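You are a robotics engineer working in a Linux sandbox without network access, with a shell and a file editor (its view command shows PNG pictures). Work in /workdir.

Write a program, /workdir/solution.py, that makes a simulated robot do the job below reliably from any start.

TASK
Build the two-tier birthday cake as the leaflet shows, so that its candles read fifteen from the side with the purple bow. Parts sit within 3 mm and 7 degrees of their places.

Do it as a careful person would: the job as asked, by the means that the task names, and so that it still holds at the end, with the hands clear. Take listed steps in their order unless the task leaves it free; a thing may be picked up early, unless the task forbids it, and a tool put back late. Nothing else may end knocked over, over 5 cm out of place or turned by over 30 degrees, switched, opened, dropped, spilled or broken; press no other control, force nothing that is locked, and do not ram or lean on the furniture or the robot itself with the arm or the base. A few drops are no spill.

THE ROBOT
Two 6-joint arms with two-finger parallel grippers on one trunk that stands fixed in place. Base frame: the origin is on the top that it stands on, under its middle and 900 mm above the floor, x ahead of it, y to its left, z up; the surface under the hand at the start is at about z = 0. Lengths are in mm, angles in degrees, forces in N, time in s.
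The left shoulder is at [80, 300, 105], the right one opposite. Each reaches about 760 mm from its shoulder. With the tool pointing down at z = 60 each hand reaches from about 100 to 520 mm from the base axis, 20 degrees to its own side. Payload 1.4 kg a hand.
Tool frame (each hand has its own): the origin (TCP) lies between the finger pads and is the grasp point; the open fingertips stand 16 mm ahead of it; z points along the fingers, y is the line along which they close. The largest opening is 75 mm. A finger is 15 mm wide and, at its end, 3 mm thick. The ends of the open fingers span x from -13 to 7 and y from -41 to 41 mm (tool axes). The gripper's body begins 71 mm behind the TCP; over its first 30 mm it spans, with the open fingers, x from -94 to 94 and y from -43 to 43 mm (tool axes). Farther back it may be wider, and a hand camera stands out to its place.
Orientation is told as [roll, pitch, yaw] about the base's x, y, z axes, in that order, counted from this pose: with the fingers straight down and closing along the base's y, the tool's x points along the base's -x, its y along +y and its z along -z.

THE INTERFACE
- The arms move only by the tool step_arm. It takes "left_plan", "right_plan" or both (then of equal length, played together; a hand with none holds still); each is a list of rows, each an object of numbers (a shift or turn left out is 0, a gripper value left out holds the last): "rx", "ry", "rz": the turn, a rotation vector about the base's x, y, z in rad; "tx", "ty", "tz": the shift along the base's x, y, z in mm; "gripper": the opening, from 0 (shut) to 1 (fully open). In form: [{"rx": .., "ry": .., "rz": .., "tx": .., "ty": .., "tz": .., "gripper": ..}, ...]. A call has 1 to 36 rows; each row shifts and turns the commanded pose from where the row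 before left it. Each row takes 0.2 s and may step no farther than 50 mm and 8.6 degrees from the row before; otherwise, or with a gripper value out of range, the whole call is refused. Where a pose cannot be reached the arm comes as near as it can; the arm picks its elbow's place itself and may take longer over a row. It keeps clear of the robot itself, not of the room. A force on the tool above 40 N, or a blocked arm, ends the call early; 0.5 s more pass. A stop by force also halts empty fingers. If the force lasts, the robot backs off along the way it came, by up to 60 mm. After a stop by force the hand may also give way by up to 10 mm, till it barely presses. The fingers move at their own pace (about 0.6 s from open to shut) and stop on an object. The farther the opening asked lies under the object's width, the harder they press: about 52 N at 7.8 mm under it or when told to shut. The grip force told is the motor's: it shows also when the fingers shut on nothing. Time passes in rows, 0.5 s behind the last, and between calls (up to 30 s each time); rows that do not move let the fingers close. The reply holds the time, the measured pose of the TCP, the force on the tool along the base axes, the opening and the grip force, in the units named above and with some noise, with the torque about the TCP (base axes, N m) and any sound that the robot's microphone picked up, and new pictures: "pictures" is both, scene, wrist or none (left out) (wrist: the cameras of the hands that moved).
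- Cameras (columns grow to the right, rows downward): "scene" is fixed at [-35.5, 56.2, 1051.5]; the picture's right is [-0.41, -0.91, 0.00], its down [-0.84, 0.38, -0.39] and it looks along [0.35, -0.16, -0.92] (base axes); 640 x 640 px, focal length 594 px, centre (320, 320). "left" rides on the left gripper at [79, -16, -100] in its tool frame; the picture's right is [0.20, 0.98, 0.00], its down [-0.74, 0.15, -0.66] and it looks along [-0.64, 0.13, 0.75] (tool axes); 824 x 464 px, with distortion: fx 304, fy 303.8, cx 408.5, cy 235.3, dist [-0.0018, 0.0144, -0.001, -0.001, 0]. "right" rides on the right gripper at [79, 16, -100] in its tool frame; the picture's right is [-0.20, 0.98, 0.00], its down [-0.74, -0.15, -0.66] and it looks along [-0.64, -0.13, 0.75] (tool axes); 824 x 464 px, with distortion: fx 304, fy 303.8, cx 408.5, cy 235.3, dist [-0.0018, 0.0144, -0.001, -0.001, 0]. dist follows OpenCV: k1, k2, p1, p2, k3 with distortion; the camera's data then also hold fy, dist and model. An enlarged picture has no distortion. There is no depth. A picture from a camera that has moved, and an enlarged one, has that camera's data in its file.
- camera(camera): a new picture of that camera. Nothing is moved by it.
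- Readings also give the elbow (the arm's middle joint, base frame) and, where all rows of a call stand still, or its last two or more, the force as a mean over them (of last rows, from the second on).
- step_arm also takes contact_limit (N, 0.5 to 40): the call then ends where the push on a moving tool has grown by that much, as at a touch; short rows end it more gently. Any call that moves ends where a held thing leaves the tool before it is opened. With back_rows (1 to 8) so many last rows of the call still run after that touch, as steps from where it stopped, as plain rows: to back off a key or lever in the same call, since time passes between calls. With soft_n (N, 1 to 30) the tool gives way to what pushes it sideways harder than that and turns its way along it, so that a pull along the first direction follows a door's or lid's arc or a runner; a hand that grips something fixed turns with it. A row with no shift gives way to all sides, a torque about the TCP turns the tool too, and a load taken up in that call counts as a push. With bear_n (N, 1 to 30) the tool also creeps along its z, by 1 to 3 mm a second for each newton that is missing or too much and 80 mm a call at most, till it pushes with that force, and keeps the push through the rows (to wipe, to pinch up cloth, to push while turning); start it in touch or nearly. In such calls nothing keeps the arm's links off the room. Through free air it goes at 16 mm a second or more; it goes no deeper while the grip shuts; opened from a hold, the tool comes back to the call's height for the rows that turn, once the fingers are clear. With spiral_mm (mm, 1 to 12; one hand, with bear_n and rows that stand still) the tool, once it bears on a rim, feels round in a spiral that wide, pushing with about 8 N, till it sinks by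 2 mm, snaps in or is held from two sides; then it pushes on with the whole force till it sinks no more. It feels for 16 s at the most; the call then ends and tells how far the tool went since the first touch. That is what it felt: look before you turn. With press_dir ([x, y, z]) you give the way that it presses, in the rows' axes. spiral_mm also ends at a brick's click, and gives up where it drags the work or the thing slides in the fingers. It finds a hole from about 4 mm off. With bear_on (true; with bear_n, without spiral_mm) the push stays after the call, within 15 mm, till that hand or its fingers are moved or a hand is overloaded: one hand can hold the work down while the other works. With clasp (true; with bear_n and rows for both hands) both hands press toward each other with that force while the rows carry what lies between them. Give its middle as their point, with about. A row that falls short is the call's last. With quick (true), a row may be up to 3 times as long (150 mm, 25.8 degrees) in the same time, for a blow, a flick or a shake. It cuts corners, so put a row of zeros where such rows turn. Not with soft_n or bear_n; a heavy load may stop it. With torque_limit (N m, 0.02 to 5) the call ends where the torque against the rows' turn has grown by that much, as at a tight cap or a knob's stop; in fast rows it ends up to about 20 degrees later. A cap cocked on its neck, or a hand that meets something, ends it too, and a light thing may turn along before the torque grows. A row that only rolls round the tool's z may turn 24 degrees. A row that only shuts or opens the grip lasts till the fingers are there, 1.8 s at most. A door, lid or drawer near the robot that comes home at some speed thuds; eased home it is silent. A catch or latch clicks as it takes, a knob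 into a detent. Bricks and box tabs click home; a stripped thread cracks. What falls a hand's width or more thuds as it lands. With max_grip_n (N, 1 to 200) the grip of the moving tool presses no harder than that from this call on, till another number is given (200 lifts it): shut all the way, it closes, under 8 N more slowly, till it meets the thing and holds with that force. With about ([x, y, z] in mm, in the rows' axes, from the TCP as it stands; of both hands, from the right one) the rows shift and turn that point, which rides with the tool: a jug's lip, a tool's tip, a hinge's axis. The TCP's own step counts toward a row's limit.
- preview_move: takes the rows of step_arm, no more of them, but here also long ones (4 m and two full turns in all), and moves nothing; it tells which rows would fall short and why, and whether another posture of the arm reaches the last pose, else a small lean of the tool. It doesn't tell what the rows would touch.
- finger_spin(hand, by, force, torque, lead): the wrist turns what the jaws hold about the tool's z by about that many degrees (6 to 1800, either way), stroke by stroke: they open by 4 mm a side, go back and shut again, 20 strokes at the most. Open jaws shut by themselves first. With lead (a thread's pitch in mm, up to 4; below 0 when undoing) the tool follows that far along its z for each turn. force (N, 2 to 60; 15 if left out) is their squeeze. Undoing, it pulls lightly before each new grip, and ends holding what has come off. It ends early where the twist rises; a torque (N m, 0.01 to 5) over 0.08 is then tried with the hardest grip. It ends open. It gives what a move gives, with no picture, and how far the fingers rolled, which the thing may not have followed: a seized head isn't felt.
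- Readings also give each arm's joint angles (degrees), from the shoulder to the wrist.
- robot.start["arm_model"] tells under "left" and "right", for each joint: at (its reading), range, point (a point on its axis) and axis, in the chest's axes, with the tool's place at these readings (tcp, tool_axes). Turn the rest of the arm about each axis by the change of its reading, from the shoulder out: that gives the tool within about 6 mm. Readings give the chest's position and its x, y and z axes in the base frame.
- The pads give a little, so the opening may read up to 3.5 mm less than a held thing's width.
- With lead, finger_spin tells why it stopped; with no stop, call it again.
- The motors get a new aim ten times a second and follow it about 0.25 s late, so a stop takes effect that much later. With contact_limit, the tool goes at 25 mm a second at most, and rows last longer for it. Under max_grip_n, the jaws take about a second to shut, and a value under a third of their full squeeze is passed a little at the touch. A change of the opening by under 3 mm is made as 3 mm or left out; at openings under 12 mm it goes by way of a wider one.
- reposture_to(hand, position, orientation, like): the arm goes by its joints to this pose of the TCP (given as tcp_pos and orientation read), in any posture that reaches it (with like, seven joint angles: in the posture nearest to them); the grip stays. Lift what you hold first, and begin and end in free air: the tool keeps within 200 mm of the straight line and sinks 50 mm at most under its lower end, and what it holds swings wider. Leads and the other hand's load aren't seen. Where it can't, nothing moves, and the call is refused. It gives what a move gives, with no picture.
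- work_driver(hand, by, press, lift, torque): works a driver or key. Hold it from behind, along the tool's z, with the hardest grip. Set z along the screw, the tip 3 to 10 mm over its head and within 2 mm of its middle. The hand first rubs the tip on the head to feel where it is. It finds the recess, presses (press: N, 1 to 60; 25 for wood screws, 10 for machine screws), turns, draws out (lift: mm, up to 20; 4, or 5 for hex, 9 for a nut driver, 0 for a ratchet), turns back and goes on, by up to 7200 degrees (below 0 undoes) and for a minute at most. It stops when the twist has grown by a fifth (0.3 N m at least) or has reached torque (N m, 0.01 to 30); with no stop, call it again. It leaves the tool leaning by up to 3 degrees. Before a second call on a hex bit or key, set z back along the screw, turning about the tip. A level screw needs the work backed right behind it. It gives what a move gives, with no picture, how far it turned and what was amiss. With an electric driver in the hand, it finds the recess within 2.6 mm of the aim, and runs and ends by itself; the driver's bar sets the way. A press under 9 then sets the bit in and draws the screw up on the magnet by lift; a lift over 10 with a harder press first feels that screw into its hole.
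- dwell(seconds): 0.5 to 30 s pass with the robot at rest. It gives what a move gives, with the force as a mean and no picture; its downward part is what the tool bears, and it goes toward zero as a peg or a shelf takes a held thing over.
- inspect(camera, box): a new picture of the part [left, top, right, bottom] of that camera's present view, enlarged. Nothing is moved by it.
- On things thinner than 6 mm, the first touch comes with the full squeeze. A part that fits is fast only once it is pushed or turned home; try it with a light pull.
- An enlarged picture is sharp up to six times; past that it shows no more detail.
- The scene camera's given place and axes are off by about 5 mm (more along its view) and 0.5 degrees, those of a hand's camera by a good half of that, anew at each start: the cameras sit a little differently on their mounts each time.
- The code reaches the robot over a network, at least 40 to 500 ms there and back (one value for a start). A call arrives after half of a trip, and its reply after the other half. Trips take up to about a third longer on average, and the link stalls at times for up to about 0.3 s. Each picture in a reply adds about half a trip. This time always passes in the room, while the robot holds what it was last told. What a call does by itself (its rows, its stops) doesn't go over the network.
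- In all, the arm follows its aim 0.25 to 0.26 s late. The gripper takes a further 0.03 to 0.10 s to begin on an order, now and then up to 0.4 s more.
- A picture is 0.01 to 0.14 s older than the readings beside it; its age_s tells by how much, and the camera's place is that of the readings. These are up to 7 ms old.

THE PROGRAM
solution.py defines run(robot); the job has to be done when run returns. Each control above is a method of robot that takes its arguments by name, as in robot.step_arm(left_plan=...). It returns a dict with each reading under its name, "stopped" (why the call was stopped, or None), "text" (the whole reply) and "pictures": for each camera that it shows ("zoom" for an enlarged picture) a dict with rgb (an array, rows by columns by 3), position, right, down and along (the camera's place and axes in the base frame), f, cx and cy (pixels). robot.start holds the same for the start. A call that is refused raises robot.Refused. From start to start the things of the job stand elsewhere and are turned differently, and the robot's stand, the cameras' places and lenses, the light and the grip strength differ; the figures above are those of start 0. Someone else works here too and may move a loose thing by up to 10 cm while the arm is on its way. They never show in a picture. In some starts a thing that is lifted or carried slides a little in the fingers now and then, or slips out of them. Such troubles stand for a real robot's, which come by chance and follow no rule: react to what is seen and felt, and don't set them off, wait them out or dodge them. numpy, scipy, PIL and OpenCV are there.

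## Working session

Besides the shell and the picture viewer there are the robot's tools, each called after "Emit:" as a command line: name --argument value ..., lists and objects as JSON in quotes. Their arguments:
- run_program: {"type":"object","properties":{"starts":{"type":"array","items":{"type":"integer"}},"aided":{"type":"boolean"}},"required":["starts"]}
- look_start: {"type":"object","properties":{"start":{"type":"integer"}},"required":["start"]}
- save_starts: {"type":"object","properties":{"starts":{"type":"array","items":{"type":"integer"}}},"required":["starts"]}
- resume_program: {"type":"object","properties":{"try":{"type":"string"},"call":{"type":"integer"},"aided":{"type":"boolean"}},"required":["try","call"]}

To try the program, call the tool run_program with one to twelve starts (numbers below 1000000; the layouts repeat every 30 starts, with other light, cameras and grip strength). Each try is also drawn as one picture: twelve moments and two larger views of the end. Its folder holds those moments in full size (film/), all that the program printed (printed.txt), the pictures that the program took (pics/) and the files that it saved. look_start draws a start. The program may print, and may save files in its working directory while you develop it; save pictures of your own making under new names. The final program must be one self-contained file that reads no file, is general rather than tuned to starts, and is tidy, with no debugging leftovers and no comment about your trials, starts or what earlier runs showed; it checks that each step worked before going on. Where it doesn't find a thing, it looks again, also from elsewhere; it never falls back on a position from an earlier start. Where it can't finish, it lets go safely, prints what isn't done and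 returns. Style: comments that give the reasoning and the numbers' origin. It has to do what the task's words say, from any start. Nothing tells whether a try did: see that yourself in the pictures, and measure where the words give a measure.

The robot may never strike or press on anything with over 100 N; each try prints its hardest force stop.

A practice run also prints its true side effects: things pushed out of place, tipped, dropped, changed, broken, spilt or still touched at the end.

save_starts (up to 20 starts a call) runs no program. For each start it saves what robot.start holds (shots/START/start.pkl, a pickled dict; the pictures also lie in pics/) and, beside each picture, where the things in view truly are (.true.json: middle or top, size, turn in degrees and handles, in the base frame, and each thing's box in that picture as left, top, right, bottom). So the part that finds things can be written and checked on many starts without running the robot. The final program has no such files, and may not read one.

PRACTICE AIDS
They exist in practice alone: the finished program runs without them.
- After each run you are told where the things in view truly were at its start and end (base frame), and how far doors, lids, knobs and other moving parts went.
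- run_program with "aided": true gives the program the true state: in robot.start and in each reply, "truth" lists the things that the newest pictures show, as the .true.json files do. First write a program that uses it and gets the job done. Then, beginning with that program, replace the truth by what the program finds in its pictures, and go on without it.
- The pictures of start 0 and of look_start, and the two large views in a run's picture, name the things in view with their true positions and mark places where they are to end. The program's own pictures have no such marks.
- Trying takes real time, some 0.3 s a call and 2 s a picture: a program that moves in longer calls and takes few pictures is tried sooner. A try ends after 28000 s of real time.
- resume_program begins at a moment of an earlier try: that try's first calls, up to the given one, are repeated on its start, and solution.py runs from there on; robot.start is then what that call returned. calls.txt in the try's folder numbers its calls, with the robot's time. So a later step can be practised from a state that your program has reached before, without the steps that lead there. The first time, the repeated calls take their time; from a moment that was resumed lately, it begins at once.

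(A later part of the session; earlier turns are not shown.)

Emit:
run_program --starts '[72,73,66,75,76,77,78,79,80,81,82,83]' --aided true

```text
start 72: the program ran to its end; ended at 265 s after 154 calls; force stops 0; side effects: none; picture: runs/016_start72/film.png
truly, at the start (base frame, mm): large pink cake middle [274.0, -68.0, 40.0], turned -88.0 degrees; white cake pillar middle [569.0, 334.0, 47.0], turned 116.0 degrees; white cake pillar middle [339.0, 393.0, 47.0], turned -161.0 degrees; white cake pillar middle [296.0, 162.0, 27.0], turned 94.0 degrees; white cake pillar middle [384.0, 183.0, 57.0], turned 28.0 degrees; red rose pick middle [420.0, 239.0, 21.0], turned 84.0 degrees; red rose pick middle [149.0, 227.0, 11.0], turned -73.0 degrees; yellow rose pick middle [314.0, 190.0, 25.0], turned 87.0 degrees; small pink cake middle [338.0, -325.0, 73.0], turned -90.0 degrees; purple five candle middle [193.0, -335.0, 44.0], turned -90.0 degrees; gold crown topper middle [118.0, -464.0, 14.0], turned -97.0 degrees; dark trimmings board middle [418.0, 255.0, 22.0], turned -90.0 degrees; water bottle cap middle [382.0, 412.0, 7.0], turned -90.0 degrees; dark tier board middle [293.0, -345.0, 15.0], turned -90.0 degrees; leaflet middle [551.0, -138.0, 133.0], turned -89.0 degrees; water bottle middle [678.0, 304.0, 106.0], turned -98.0 degrees
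truly, at the end (base frame, mm): large pink cake middle [274.0, -68.0, 40.0], turned -88.0 degrees; white cake pillar middle [569.0, 334.0, 47.0], turned 116.0 degrees; white cake pillar middle [339.0, 393.0, 47.0], turned -161.0 degrees; white cake pillar middle [296.0, 162.0, 27.0], turned 94.0 degrees; white cake pillar middle [384.0, 183.0, 57.0], turned 28.0 degrees; red rose pick middle [420.0, 239.0, 21.0], turned 84.0 degrees; red rose pick middle [149.0, 227.0, 11.0], turned -73.0 degrees; yellow rose pick middle [656.0, 152.0, 11.0], turned 60.0 degrees; yellow rose pick middle [314.0, 190.0, 25.0], turned 87.0 degrees; small pink cake middle [327.0, -321.0, 73.0], turned -101.0 degrees; purple one candle middle [193.0, -261.0, 44.0], turned -90.0 degrees; purple five candle middle [193.0, -336.0, 44.0], turned -90.0 degrees; gold crown topper middle [118.0, -464.0, 14.0], turned -97.0 degrees; dark tier board middle [293.0, -345.0, 15.0], turned -90.0 degrees; leaflet middle [551.0, -138.0, 133.0], turned -89.0 degrees; water bottle cap middle [382.0, 412.0, 7.0], turned -90.0 degrees
[154 t264 c5] shot free r 26.1 0.0 [ 323. -304.  142.] [([327.0, -321.0, 73.0], 0, -101.0)] | setbacks 0

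start 73: the program ran to its end; ended at 253 s after 156 calls; force stops 0; side effects: none; picture: runs/016_start73/film.png
truly, at the start (base frame, mm): large pink cake middle [303.0, -39.0, 40.0], turned -95.0 degrees; white cake pillar middle [419.0, 352.0, 57.0], turned 78.0 degrees; white cake pillar middle [438.0, 70.0, 12.0], turned 0.0 degrees; white cake pillar middle [535.0, 303.0, 57.0], turned 27.0 degrees; white cake pillar middle [514.0, 150.0, 57.0], turned -30.0 degrees; red rose pick middle [436.0, 261.0, 21.0], turned -176.0 degrees; red rose pick middle [301.0, 316.0, 21.0], turned -59.0 degrees; yellow rose pick middle [310.0, 191.0, 32.0], turned 60.0 degrees; yellow rose pick middle [389.0, 36.0, 17.0], turned 157.0 degrees; small pink cake middle [335.0, -349.0, 73.0], turned -88.0 degrees; purple one candle middle [187.0, -291.0, 44.0], turned -88.0 degrees; purple five candle middle [190.0, -366.0, 44.0], turned -88.0 degrees; dark trimmings board middle [418.0, 255.0, 22.0], turned -90.0 degrees; water bottle cap middle [382.0, 412.0, 7.0], turned -90.0 degrees; dark tier board middle [290.0, -371.0, 15.0], turned -88.0 degrees; leaflet middle [548.0, -120.0, 133.0], turned -90.0 degrees
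truly, at the end (base frame, mm): large pink cake middle [303.0, -39.0, 40.0], turned -95.0 degrees; white cake pillar middle [419.0, 352.0, 57.0], turned 78.0 degrees; white cake pillar middle [438.0, 70.0, 12.0], turned 0.0 degrees; white cake pillar middle [535.0, 303.0, 57.0], turned 27.0 degrees; white cake pillar middle [514.0, 150.0, 57.0], turned -30.0 degrees; red rose pick middle [436.0, 261.0, 21.0], turned -176.0 degrees; red rose pick middle [301.0, 316.0, 21.0], turned -59.0 degrees; yellow rose pick middle [310.0, 191.0, 32.0], turned 60.0 degrees; yellow rose pick middle [389.0, 36.0, 17.0], turned 157.0 degrees; small pink cake middle [324.0, -340.0, 78.0], turned -90.0 degrees; purple one candle middle [187.0, -291.0, 44.0], turned -88.0 degrees; purple five candle middle [190.0, -366.0, 44.0], turned -88.0 degrees; gold crown topper middle [165.0, -434.0, 45.0], turned 106.0 degrees; dark tier board middle [291.0, -371.0, 15.0], turned -88.0 degrees; leaflet middle [548.0, -120.0, 133.0], turned -90.0 degrees; purple mug middle [601.0, -463.0, 46.0], turned 8.0 degrees
[156 t253 c6] shot free r 25.9 0.0 [ 312. -321.  140.] [([324.0, -340.0, 78.0], 5, -90.0)] | setbacks 0

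start 66: the program ran to its end; ended at 146 s after 79 calls; force stops 0; side effects: cake top tier broken; picture: runs/016_start66/film.png
truly, at the start (base frame, mm): large pink cake middle [276.0, -161.0, 40.0], turned -97.0 degrees; white cake pillar middle [394.0, 110.0, 57.0], turned -23.0 degrees; white cake pillar middle [441.0, 200.0, 57.0], turned 151.0 degrees; white cake pillar middle [396.0, 167.0, 57.0], turned -106.0 degrees; white cake pillar middle [296.0, 162.0, 57.0], turned -159.0 degrees; red rose pick middle [614.0, 60.0, 11.0], turned -56.0 degrees; red rose pick middle [336.0, -36.0, 11.0], turned -20.0 degrees; yellow rose pick middle [547.0, 269.0, 21.0], turned 164.0 degrees; yellow rose pick middle [307.0, 24.0, 17.0], turned -38.0 degrees; small pink cake middle [338.0, -425.0, 73.0], turned -90.0 degrees; purple one candle middle [193.0, -361.0, 44.0], turned -90.0 degrees; purple five candle middle [193.0, -435.0, 44.0], turned -90.0 degrees; gold crown topper middle [181.0, -572.0, 45.0], turned 11.0 degrees; water bottle cap middle [382.0, 312.0, 7.0], turned -90.0 degrees; leaflet middle [548.0, -220.0, 133.0], turned -90.0 degrees; dark trimmings board middle [418.0, 155.0, 22.0], turned -90.0 degrees
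truly, at the end (base frame, mm): large pink cake middle [276.0, -161.0, 40.0], turned -97.0 degrees; white cake pillar middle [394.0, 110.0, 57.0], turned -23.0 degrees; white cake pillar middle [441.0, 200.0, 57.0], turned 151.0 degrees; white cake pillar middle [396.0, 167.0, 57.0], turned -106.0 degrees; white cake pillar middle [296.0, 162.0, 57.0], turned -159.0 degrees; red rose pick middle [614.0, 60.0, 11.0], turned -56.0 degrees; red rose pick middle [336.0, -36.0, 11.0], turned -20.0 degrees; yellow rose pick middle [547.0, 269.0, 21.0], turned 164.0 degrees; yellow rose pick middle [307.0, 24.0, 17.0], turned -38.0 degrees; small pink cake middle [332.0, -423.0, 73.0], turned -104.0 degrees; purple one candle middle [193.0, -361.0, 44.0], turned -90.0 degrees; purple five candle middle [193.0, -436.0, 44.0], turned -90.0 degrees; gold crown topper middle [181.0, -572.0, 45.0], turned 11.0 degrees; dark tier board middle [293.0, -445.0, 15.0], turned -90.0 degrees; leaflet middle [548.0, -220.0, 133.0], turned -90.0 degrees; purple mug middle [634.0, -590.0, 46.0], turned 1.0 degrees
^^^^^^^^^^^^^^^^^^^^^^^
  File "solution.py", line 1647, in send
    raise Setback(f"the {self.hand} arm stopped: {reply['stopped'] or 'out of reach'}")
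<run_path>.Setback: the right arm stopped: stopped in row 2 (right hand): the held thing left the tool; the commanded pose is now the measured one

 | setbacks 2

start 75: the program ran to its end; ended at 169 s after 88 calls; force stops 0; side effects: cake top tier broken; cake top tier is still touched; picture: runs/016_start75/film.png
truly, at the start (base frame, mm): large pink cake middle [273.0, -147.0, 40.0], turned 175.0 degrees; white cake pillar middle [440.0, 277.0, 57.0], turned -9.0 degrees; white cake pillar middle [443.0, 193.0, 57.0], turned -110.0 degrees; white cake pillar middle [398.0, 200.0, 57.0], turned -25.0 degrees; white cake pillar middle [284.0, 82.0, 57.0], turned 12.0 degrees; red rose pick middle [597.0, 180.0, 11.0], turned 57.0 degrees; yellow rose pick middle [276.0, 164.0, 17.0], turned -120.0 degrees; yellow rose pick middle [644.0, 94.0, 11.0], turned -126.0 degrees; small pink cake middle [330.0, -415.0, 73.0], turned -91.0 degrees; purple one candle middle [186.0, -348.0, 44.0], turned -91.0 degrees; purple five candle middle [185.0, -423.0, 44.0], turned -91.0 degrees; gold crown topper middle [273.0, -551.0, 45.0], turned 150.0 degrees; water bottle cap middle [382.0, 312.0, 7.0], turned -90.0 degrees; leaflet middle [548.0, -220.0, 133.0], turned -90.0 degrees; dark trimmings board middle [418.0, 155.0, 22.0], turned -90.0 degrees; dark tier board middle [285.0, -434.0, 15.0], turned -91.0 degrees
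truly, at the end (base frame, mm): large pink cake middle [273.0, -147.0, 40.0], turned 175.0 degrees; white cake pillar middle [440.0, 277.0, 57.0], turned -9.0 degrees; white cake pillar middle [443.0, 193.0, 57.0], turned -110.0 degrees; white cake pillar middle [398.0, 200.0, 57.0], turned -25.0 degrees; white cake pillar middle [284.0, 82.0, 57.0], turned 12.0 degrees; red rose pick middle [597.0, 180.0, 11.0], turned 57.0 degrees; red rose pick middle [647.0, 146.0, 11.0], turned 166.0 degrees; yellow rose pick middle [276.0, 164.0, 17.0], turned -120.0 degrees; yellow rose pick middle [644.0, 94.0, 11.0], turned -126.0 degrees; small pink cake middle [329.0, -412.0, 73.0], turned -100.0 degrees; purple one candle middle [186.0, -348.0, 44.0], turned -91.0 degrees; purple five candle middle [185.0, -423.0, 44.0], turned -91.0 degrees; gold crown topper middle [274.0, -551.0, 45.0], turned 150.0 degrees; dark tier board middle [285.0, -434.0, 15.0], turned -91.0 degrees; leaflet middle [548.0, -220.0, 133.0], turned -90.0 degrees; purple mug middle [620.0, -544.0, 46.0], turned 1.0 degrees
^^^^^^^^^^^^^^^^^^^^^^^
  File "solution.py", line 1647, in send
    raise Setback(f"the {self.hand} arm stopped: {reply['stopped'] or 'out of reach'}")
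<run_path>.Setback: the right arm stopped: stopped in row 2 (right hand): the held thing left the tool; the commanded pose is now the measured one

 | setbacks 2

start 76: the program ran to its end; ended at 282 s after 147 calls; force stops 0; side effects: cake top tier broken; picture: runs/016_start76/film.png
truly, at the start (base frame, mm): large pink cake middle [252.0, -66.0, 40.0], turned -91.0 degrees; white cake pillar middle [309.0, 227.0, 57.0], turned 27.0 degrees; white cake pillar middle [551.0, 193.0, 57.0], turned -117.0 degrees; white cake pillar middle [276.0, 440.0, 12.0], turned -160.0 degrees; white cake pillar middle [549.0, 250.0, 57.0], turned 171.0 degrees; red rose pick middle [284.0, 173.0, 17.0], turned 27.0 degrees; red rose pick middle [626.0, 372.0, 11.0], turned 112.0 degrees; yellow rose pick middle [441.0, 385.0, 25.0], turned -44.0 degrees; yellow rose pick middle [399.0, 284.0, 34.0], turned -132.0 degrees; small pink cake middle [335.0, -330.0, 73.0], turned -88.0 degrees; purple one candle middle [187.0, -272.0, 44.0], turned -88.0 degrees; purple five candle middle [190.0, -347.0, 44.0], turned -88.0 degrees; gold crown topper middle [176.0, -483.0, 45.0], turned 173.0 degrees; dark trimmings board middle [426.0, 239.0, 22.0], turned -90.0 degrees; water bottle cap middle [382.0, 412.0, 7.0], turned -90.0 degrees; dark tier board middle [290.0, -352.0, 15.0], turned -88.0 degrees
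truly, at the end (base frame, mm): large pink cake middle [252.0, -66.0, 40.0], turned -91.0 degrees; white cake pillar middle [309.0, 227.0, 57.0], turned 27.0 degrees; white cake pillar middle [551.0, 193.0, 57.0], turned -117.0 degrees; white cake pillar middle [549.0, 250.0, 57.0], turned 171.0 degrees; red rose pick middle [284.0, 173.0, 17.0], turned 27.0 degrees; red rose pick middle [626.0, 372.0, 11.0], turned 112.0 degrees; yellow rose pick middle [441.0, 385.0, 25.0], turned -44.0 degrees; yellow rose pick middle [399.0, 284.0, 34.0], turned -132.0 degrees; small pink cake middle [320.0, -326.0, 73.0], turned -89.0 degrees; purple one candle middle [187.0, -272.0, 44.0], turned -88.0 degrees; purple five candle middle [190.0, -347.0, 44.0], turned -88.0 degrees; gold crown topper middle [176.0, -483.0, 45.0], turned 173.0 degrees; dark tier board middle [291.0, -352.0, 15.0], turned -88.0 degrees; leaflet middle [548.0, -120.0, 133.0], turned -90.0 degrees; wooden cone board middle [468.0, -345.0, -170.0], turned -90.0 degrees; purple mug middle [588.0, -535.0, 46.0], turned 14.0 degrees
[147 t282 c6] shot free r 25.7 0.0 [ 310. -316.  135.] [([320.0, -326.0, 73.0], 0, -89.0)] | setbacks 1

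start 77: the program ran to its end; ended at 254 s after 155 calls; force stops 0; side effects: none; picture: runs/016_start77/film.png
truly, at the start (base frame, mm): large pink cake middle [213.0, -51.0, 40.0], turned -178.0 degrees; white cake pillar middle [541.0, 144.0, 57.0], turned -11.0 degrees; white cake pillar middle [414.0, 288.0, 57.0], turned -179.0 degrees; white cake pillar middle [291.0, 336.0, 57.0], turned -76.0 degrees; white cake pillar middle [538.0, 286.0, 57.0], turned -5.0 degrees; red rose pick middle [451.0, -4.0, 11.0], turned 40.0 degrees; red rose pick middle [576.0, 379.0, 22.0], turned 21.0 degrees; yellow rose pick middle [429.0, 67.0, 22.0], turned 128.0 degrees; yellow rose pick middle [272.0, 175.0, 17.0], turned 116.0 degrees; small pink cake middle [333.0, -347.0, 73.0], turned -91.0 degrees; purple one candle middle [189.0, -279.0, 44.0], turned -91.0 degrees; purple five candle middle [187.0, -354.0, 44.0], turned -91.0 degrees; gold crown topper middle [169.0, -475.0, 45.0], turned 92.0 degrees; dark trimmings board middle [418.0, 255.0, 22.0], turned -90.0 degrees; water bottle cap middle [382.0, 412.0, 7.0], turned -90.0 degrees; dark tier board middle [287.0, -366.0, 15.0], turned -91.0 degrees
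truly, at the end (base frame, mm): large pink cake middle [213.0, -51.0, 40.0], turned -178.0 degrees; white cake pillar middle [541.0, 144.0, 57.0], turned -11.0 degrees; white cake pillar middle [414.0, 288.0, 57.0], turned -179.0 degrees; white cake pillar middle [291.0, 336.0, 57.0], turned -76.0 degrees; white cake pillar middle [538.0, 286.0, 57.0], turned -5.0 degrees; red rose pick middle [451.0, -4.0, 11.0], turned 40.0 degrees; red rose pick middle [576.0, 379.0, 22.0], turned 21.0 degrees; yellow rose pick middle [429.0, 67.0, 22.0], turned 128.0 degrees; yellow rose pick middle [272.0, 175.0, 17.0], turned 116.0 degrees; small pink cake middle [317.0, -350.0, 73.0], turned -97.0 degrees; purple one candle middle [190.0, -279.0, 44.0], turned -91.0 degrees; purple five candle middle [188.0, -354.0, 44.0], turned -91.0 degrees; gold crown topper middle [170.0, -475.0, 45.0], turned 92.0 degrees; dark tier board middle [287.0, -366.0, 15.0], turned -91.0 degrees; leaflet middle [555.0, -114.0, 133.0], turned -91.0 degrees; water bottle cap middle [382.0, 412.0, 7.0], turned -90.0 degrees
[155 t254 c5] shot free r 26.1 0.0 [ 311. -337.  130.] [([317.0, -350.0, 73.0], 0, -97.0)] | setbacks 0

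start 78: the program ran to its end; ended at 236 s after 132 calls; force stops 0; side effects: none; picture: runs/016_start78/film.png
truly, at the start (base frame, mm): large pink cake middle [298.0, -30.0, 40.0], turned -178.0 degrees; white cake pillar middle [409.0, 302.0, 33.0], turned 84.0 degrees; white cake pillar middle [465.0, 459.0, 12.0], turned -175.0 degrees; white cake pillar middle [546.0, 153.0, 57.0], turned -2.0 degrees; white cake pillar middle [325.0, 211.0, 57.0], turned -138.0 degrees; red rose pick middle [424.0, 267.0, 25.0], turned -26.0 degrees; red rose pick middle [617.0, 202.0, 11.0], turned -67.0 degrees; yellow rose pick middle [313.0, 265.0, 21.0], turned -63.0 degrees; yellow rose pick middle [433.0, 181.0, 21.0], turned 33.0 degrees; small pink cake middle [320.0, -327.0, 73.0], turned -86.0 degrees; purple one candle middle [171.0, -272.0, 44.0], turned -86.0 degrees; purple five candle middle [176.0, -347.0, 44.0], turned -86.0 degrees; gold crown topper middle [231.0, -460.0, 45.0], turned 40.0 degrees; dark trimmings board middle [418.0, 255.0, 22.0], turned -90.0 degrees; water bottle cap middle [382.0, 412.0, 7.0], turned -90.0 degrees; dark tier board middle [276.0, -350.0, 15.0], turned -86.0 degrees
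truly, at the end (base frame, mm): large pink cake middle [298.0, -30.0, 40.0], turned -178.0 degrees; white cake pillar middle [409.0, 302.0, 33.0], turned 84.0 degrees; white cake pillar middle [465.0, 459.0, 12.0], turned -175.0 degrees; white cake pillar middle [546.0, 153.0, 57.0], turned -2.0 degrees; white cake pillar middle [325.0, 211.0, 57.0], turned -138.0 degrees; red rose pick middle [424.0, 267.0, 25.0], turned -26.0 degrees; red rose pick middle [617.0, 202.0, 11.0], turned -67.0 degrees; yellow rose pick middle [313.0, 265.0, 21.0], turned -63.0 degrees; yellow rose pick middle [433.0, 181.0, 21.0], turned 33.0 degrees; small pink cake middle [312.0, -321.0, 73.0], turned -90.0 degrees; purple one candle middle [171.0, -272.0, 44.0], turned -86.0 degrees; purple five candle middle [176.0, -347.0, 44.0], turned -86.0 degrees; gold crown topper middle [231.0, -460.0, 45.0], turned 40.0 degrees; dark tier board middle [276.0, -350.0, 15.0], turned -86.0 degrees; leaflet middle [554.0, -144.0, 133.0], turned -92.0 degrees; purple mug middle [592.0, -440.0, 46.0], turned -22.0 degrees
[132 t236 c7] shot free r 25.7 0.1 [ 302. -303.  149.] [([312.0, -321.0, 73.0], 0, -90.0)] | setbacks 0

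start 79: the program ran to its end; ended at 280 s after 158 calls; force stops 0; side effects: none; picture: runs/016_start79/film.png
truly, at the start (base frame, mm): large pink cake middle [305.0, -159.0, 40.0], turned -85.0 degrees; white cake pillar middle [305.0, 147.0, 57.0], turned 144.0 degrees; white cake pillar middle [552.0, 245.0, 57.0], turned 23.0 degrees; white cake pillar middle [420.0, 142.0, 57.0], turned 139.0 degrees; white cake pillar middle [305.0, 211.0, 57.0], turned 171.0 degrees; red rose pick middle [601.0, 65.0, 22.0], turned -129.0 degrees; red rose pick middle [394.0, 93.0, 34.0], turned 85.0 degrees; yellow rose pick middle [310.0, -1.0, 15.0], turned 27.0 degrees; yellow rose pick middle [304.0, 104.0, 21.0], turned -10.0 degrees; small pink cake middle [337.0, -479.0, 73.0], turned -89.0 degrees; gold crown topper middle [117.0, -471.0, 14.0], turned 84.0 degrees; water bottle cap middle [382.0, 312.0, 7.0], turned -90.0 degrees; leaflet middle [548.0, -220.0, 133.0], turned -90.0 degrees; dark trimmings board middle [418.0, 155.0, 22.0], turned -90.0 degrees; dark tier board middle [292.0, -499.0, 15.0], turned -89.0 degrees; water bottle middle [678.0, 204.0, 106.0], turned -98.0 degrees
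truly, at the end (base frame, mm): large pink cake middle [305.0, -159.0, 40.0], turned -85.0 degrees; white cake pillar middle [305.0, 147.0, 57.0], turned 144.0 degrees; white cake pillar middle [552.0, 245.0, 57.0], turned 23.0 degrees; white cake pillar middle [420.0, 142.0, 57.0], turned 139.0 degrees; white cake pillar middle [305.0, 211.0, 57.0], turned 171.0 degrees; red rose pick middle [601.0, 65.0, 22.0], turned -129.0 degrees; red rose pick middle [394.0, 93.0, 34.0], turned 85.0 degrees; yellow rose pick middle [310.0, -1.0, 15.0], turned 27.0 degrees; yellow rose pick middle [304.0, 104.0, 21.0], turned -10.0 degrees; small pink cake middle [318.0, -469.0, 78.0], turned -100.0 degrees; purple one candle middle [191.0, -416.0, 44.0], turned -89.0 degrees; purple five candle middle [192.0, -491.0, 44.0], turned -89.0 degrees; gold crown topper middle [117.0, -471.0, 14.0], turned 84.0 degrees; dark tier board middle [292.0, -499.0, 15.0], turned -89.0 degrees; leaflet middle [548.0, -220.0, 133.0], turned -90.0 degrees; purple mug middle [683.0, -567.0, 46.0], turned 7.0 degrees
[158 t280 c7] shot free r 25.8 0.1 [ 316. -462.  141.] [([318.0, -469.0, 78.0], 4, -100.0)] | setbacks 0

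start 80: the program ran to its end; ended at 283 s after 153 calls; force stops 0; side effects: cake top tier broken; picture: runs/016_start80/film.png
truly, at the start (base frame, mm): large pink cake middle [272.0, -149.0, 40.0], turned 95.0 degrees; white cake pillar middle [387.0, -37.0, 12.0], turned 36.0 degrees; white cake pillar middle [530.0, 209.0, 57.0], turned -13.0 degrees; white cake pillar middle [296.0, 197.0, 57.0], turned -142.0 degrees; white cake pillar middle [412.0, 179.0, 57.0], turned -130.0 degrees; red rose pick middle [502.0, 3.0, 22.0], turned -87.0 degrees; red rose pick middle [210.0, 20.0, 22.0], turned -146.0 degrees; yellow rose pick middle [229.0, 66.0, 11.0], turned -175.0 degrees; yellow rose pick middle [434.0, 45.0, 25.0], turned 63.0 degrees; small pink cake middle [332.0, -411.0, 73.0], turned -88.0 degrees; purple one candle middle [184.0, -353.0, 44.0], turned -88.0 degrees; purple five candle middle [187.0, -428.0, 44.0], turned -88.0 degrees; gold crown topper middle [118.0, -560.0, 14.0], turned 2.0 degrees; water bottle cap middle [382.0, 312.0, 7.0], turned -90.0 degrees; leaflet middle [558.0, -237.0, 133.0], turned -90.0 degrees; dark trimmings board middle [418.0, 155.0, 22.0], turned -90.0 degrees
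truly, at the end (base frame, mm): large pink cake middle [272.0, -149.0, 40.0], turned 95.0 degrees; white cake pillar middle [387.0, -37.0, 12.0], turned 36.0 degrees; white cake pillar middle [530.0, 209.0, 57.0], turned -13.0 degrees; white cake pillar middle [296.0, 197.0, 57.0], turned -142.0 degrees; white cake pillar middle [412.0, 179.0, 57.0], turned -130.0 degrees; red rose pick middle [502.0, 3.0, 22.0], turned -87.0 degrees; red rose pick middle [210.0, 20.0, 22.0], turned -146.0 degrees; yellow rose pick middle [229.0, 66.0, 11.0], turned -175.0 degrees; yellow rose pick middle [434.0, 45.0, 25.0], turned 63.0 degrees; small pink cake middle [319.0, -406.0, 73.0], turned -93.0 degrees; purple one candle middle [184.0, -353.0, 44.0], turned -88.0 degrees; purple five candle middle [187.0, -428.0, 44.0], turned -88.0 degrees; gold crown topper middle [118.0, -560.0, 14.0], turned 2.0 degrees; dark tier board middle [288.0, -433.0, 15.0], turned -88.0 degrees; leaflet middle [558.0, -237.0, 133.0], turned -90.0 degrees; purple mug middle [607.0, -622.0, 46.0], turned -12.0 degrees
[153 t283 c6] shot free r 26.1 0.1 [ 316. -396.  140.] [([319.0, -406.0, 73.0], 0, -93.0)] | setbacks 1

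start 81: the program ran to its end; ended at 107 s after 40 calls; force stops 0; side effects: none; picture: runs/016_start81/film.png
truly, at the start (base frame, mm): large pink cake middle [267.0, -27.0, 40.0], turned -96.0 degrees; white cake pillar middle [270.0, 383.0, 47.0], turned 133.0 degrees; white cake pillar middle [302.0, 223.0, 57.0], turned 43.0 degrees; white cake pillar middle [411.0, 279.0, 33.0], turned -98.0 degrees; white cake pillar middle [317.0, 160.0, 57.0], turned 179.0 degrees; red rose pick middle [419.0, 341.0, 32.0], turned 123.0 degrees; red rose pick middle [547.0, 261.0, 32.0], turned 25.0 degrees; yellow rose pick middle [407.0, 203.0, 21.0], turned -90.0 degrees; small pink cake middle [325.0, -313.0, 73.0], turned -86.0 degrees; purple one candle middle [176.0, -258.0, 44.0], turned -86.0 degrees; purple five candle middle [181.0, -333.0, 44.0], turned -86.0 degrees; gold crown topper middle [207.0, -176.0, 14.0], turned 159.0 degrees; dark trimmings board middle [418.0, 255.0, 22.0], turned -90.0 degrees; water bottle cap middle [382.0, 412.0, 7.0], turned -90.0 degrees; dark tier board middle [282.0, -336.0, 15.0], turned -86.0 degrees; leaflet middle [554.0, -140.0, 133.0], turned -92.0 degrees
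truly, at the end (base frame, mm): large pink cake middle [267.0, -27.0, 40.0], turned -96.0 degrees; white cake pillar middle [270.0, 383.0, 47.0], turned 133.0 degrees; white cake pillar middle [302.0, 223.0, 57.0], turned 43.0 degrees; white cake pillar middle [411.0, 279.0, 33.0], turned -98.0 degrees; white cake pillar middle [317.0, 160.0, 57.0], turned 179.0 degrees; red rose pick middle [419.0, 341.0, 32.0], turned 123.0 degrees; red rose pick middle [547.0, 261.0, 32.0], turned 25.0 degrees; yellow rose pick middle [551.0, 156.0, 32.0], turned 4.0 degrees; yellow rose pick middle [407.0, 203.0, 21.0], turned -90.0 degrees; small pink cake middle [325.0, -313.0, 73.0], turned -86.0 degrees; purple one candle middle [176.0, -258.0, 44.0], turned -86.0 degrees; purple five candle middle [181.0, -333.0, 44.0], turned -86.0 degrees; gold crown topper middle [207.0, -176.0, 14.0], turned 159.0 degrees; water bottle cap middle [382.0, 412.0, 7.0], turned -90.0 degrees; dark trimmings board middle [418.0, 255.0, 22.0], turned -90.0 degrees
), width)
    ~~~~~~~~~^^^^^^^^^^^^^^^^^^^^^^^^^^^^^^^^^^^^^^^^^^^^^^^^^^^^^^^^^^^^^^^^^^^^^^^^^^^^^^^^^^^^^^^^^^^
  File "solution.py", line 1647, in send
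    raise Setback(f"the {self.hand} arm stopped: {reply['stopped'] or 'out of reach'}")
<run_path>.Setback: the right arm stopped: out of reach

 | setbacks 1

start 82: the program ran to its end; ended at 139 s after 89 calls; force stops 0; side effects: cake top tier broken; picture: runs/016_start82/film.png
truly, at the start (base frame, mm): large pink cake middle [255.0, -159.0, 40.0], turned -93.0 degrees; white cake pillar middle [292.0, 194.0, 57.0], turned -9.0 degrees; white cake pillar middle [466.0, 335.0, 12.0], turned -179.0 degrees; white cake pillar middle [303.0, 248.0, 57.0], turned -179.0 degrees; white cake pillar middle [307.0, 70.0, 57.0], turned 73.0 degrees; red rose pick middle [285.0, 23.0, 17.0], turned 121.0 degrees; red rose pick middle [399.0, 74.0, 32.0], turned 92.0 degrees; yellow rose pick middle [271.0, 114.0, 17.0], turned 30.0 degrees; yellow rose pick middle [516.0, 165.0, 32.0], turned 44.0 degrees; small pink cake middle [338.0, -425.0, 73.0], turned -90.0 degrees; gold crown topper middle [168.0, -565.0, 45.0], turned 146.0 degrees; water bottle cap middle [382.0, 312.0, 7.0], turned -90.0 degrees; dark trimmings board middle [418.0, 155.0, 22.0], turned -90.0 degrees; leaflet middle [557.0, -207.0, 133.0], turned -90.0 degrees; dark tier board middle [293.0, -445.0, 15.0], turned -90.0 degrees; water bottle middle [678.0, 204.0, 106.0], turned -98.0 degrees
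truly, at the end (base frame, mm): large pink cake middle [255.0, -159.0, 40.0], turned -93.0 degrees; white cake pillar middle [292.0, 194.0, 57.0], turned -9.0 degrees; white cake pillar middle [466.0, 335.0, 12.0], turned -179.0 degrees; white cake pillar middle [303.0, 248.0, 57.0], turned -179.0 degrees; white cake pillar middle [307.0, 70.0, 57.0], turned 73.0 degrees; red rose pick middle [285.0, 23.0, 17.0], turned 121.0 degrees; red rose pick middle [399.0, 74.0, 32.0], turned 92.0 degrees; yellow rose pick middle [271.0, 114.0, 17.0], turned 30.0 degrees; yellow rose pick middle [516.0, 165.0, 32.0], turned 44.0 degrees; small pink cake middle [339.0, -421.0, 73.0], turned -90.0 degrees; purple one candle middle [193.0, -361.0, 44.0], turned -90.0 degrees; purple five candle middle [193.0, -436.0, 44.0], turned -90.0 degrees; gold crown topper middle [168.0, -565.0, 45.0], turned 146.0 degrees; dark tier board middle [293.0, -445.0, 15.0], turned -90.0 degrees; leaflet middle [557.0, -207.0, 133.0], turned -90.0 degrees; water bottle cap middle [382.0, 312.0, 7.0], turned -90.0 degrees
[89 t139 c5] shot free r 26.4 0.1 [ 324. -405.  137.] [([339.0, -421.0, 73.0], 0, -90.0)] | setbacks 5

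start 83: the program ran to its end; ended at 244 s after 125 calls; force stops 0; side effects: cake top tier broken; cake top tier is still touched; picture: runs/016_start83/film.png
truly, at the start (base frame, mm): large pink cake middle [223.0, -29.0, 40.0], turned -97.0 degrees; white cake pillar middle [431.0, 169.0, 57.0], turned -49.0 degrees; white cake pillar middle [535.0, 349.0, 57.0], turned 57.0 degrees; white cake pillar middle [396.0, 295.0, 57.0], turned -110.0 degrees; white cake pillar middle [528.0, 66.0, 15.0], turned -2.0 degrees; red rose pick middle [612.0, 329.0, 11.0], turned -79.0 degrees; red rose pick middle [534.0, 175.0, 32.0], turned 156.0 degrees; yellow rose pick middle [328.0, 232.0, 34.0], turned -92.0 degrees; yellow rose pick middle [293.0, 296.0, 21.0], turned 7.0 degrees; small pink cake middle [321.0, -324.0, 73.0], turned -87.0 degrees; purple one candle middle [172.0, -268.0, 44.0], turned -87.0 degrees; gold crown topper middle [179.0, -397.0, 45.0], turned -17.0 degrees; dark trimmings board middle [418.0, 255.0, 22.0], turned -90.0 degrees; water bottle cap middle [382.0, 412.0, 7.0], turned -90.0 degrees; dark tier board middle [277.0, -347.0, 15.0], turned -87.0 degrees; leaflet middle [550.0, -118.0, 133.0], turned -90.0 degrees
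truly, at the end (base frame, mm): large pink cake middle [223.0, -29.0, 40.0], turned -97.0 degrees; white cake pillar middle [431.0, 169.0, 57.0], turned -49.0 degrees; white cake pillar middle [535.0, 349.0, 57.0], turned 57.0 degrees; white cake pillar middle [396.0, 295.0, 57.0], turned -110.0 degrees; white cake pillar middle [528.0, 66.0, 15.0], turned -2.0 degrees; red rose pick middle [612.0, 329.0, 11.0], turned -79.0 degrees; yellow rose pick middle [328.0, 232.0, 34.0], turned -92.0 degrees; yellow rose pick middle [293.0, 296.0, 21.0], turned 7.0 degrees; small pink cake middle [312.0, -324.0, 73.0], turned -96.0 degrees; purple one candle middle [172.0, -268.0, 44.0], turned -87.0 degrees; purple five candle middle [177.0, -343.0, 44.0], turned -87.0 degrees; gold crown topper middle [179.0, -397.0, 45.0], turned -17.0 degrees; dark tier board middle [277.0, -347.0, 15.0], turned -87.0 degrees; leaflet middle [550.0, -118.0, 133.0], turned -90.0 degrees; purple mug middle [648.0, -476.0, 46.0], turned 13.0 degrees; water bottle cap middle [382.0, 412.0, 7.0], turned -90.0 degrees
^^^^^^^^^^^^^^^^^^^^^^^
  File "solution.py", line 1647, in send
    raise Setback(f"the {self.hand} arm stopped: {reply['stopped'] or 'out of reach'}")
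<run_path>.Setback: the right arm stopped: stopped in row 2 (right hand): the held thing left the tool; the commanded pose is now the measured one

 | setbacks 3
```

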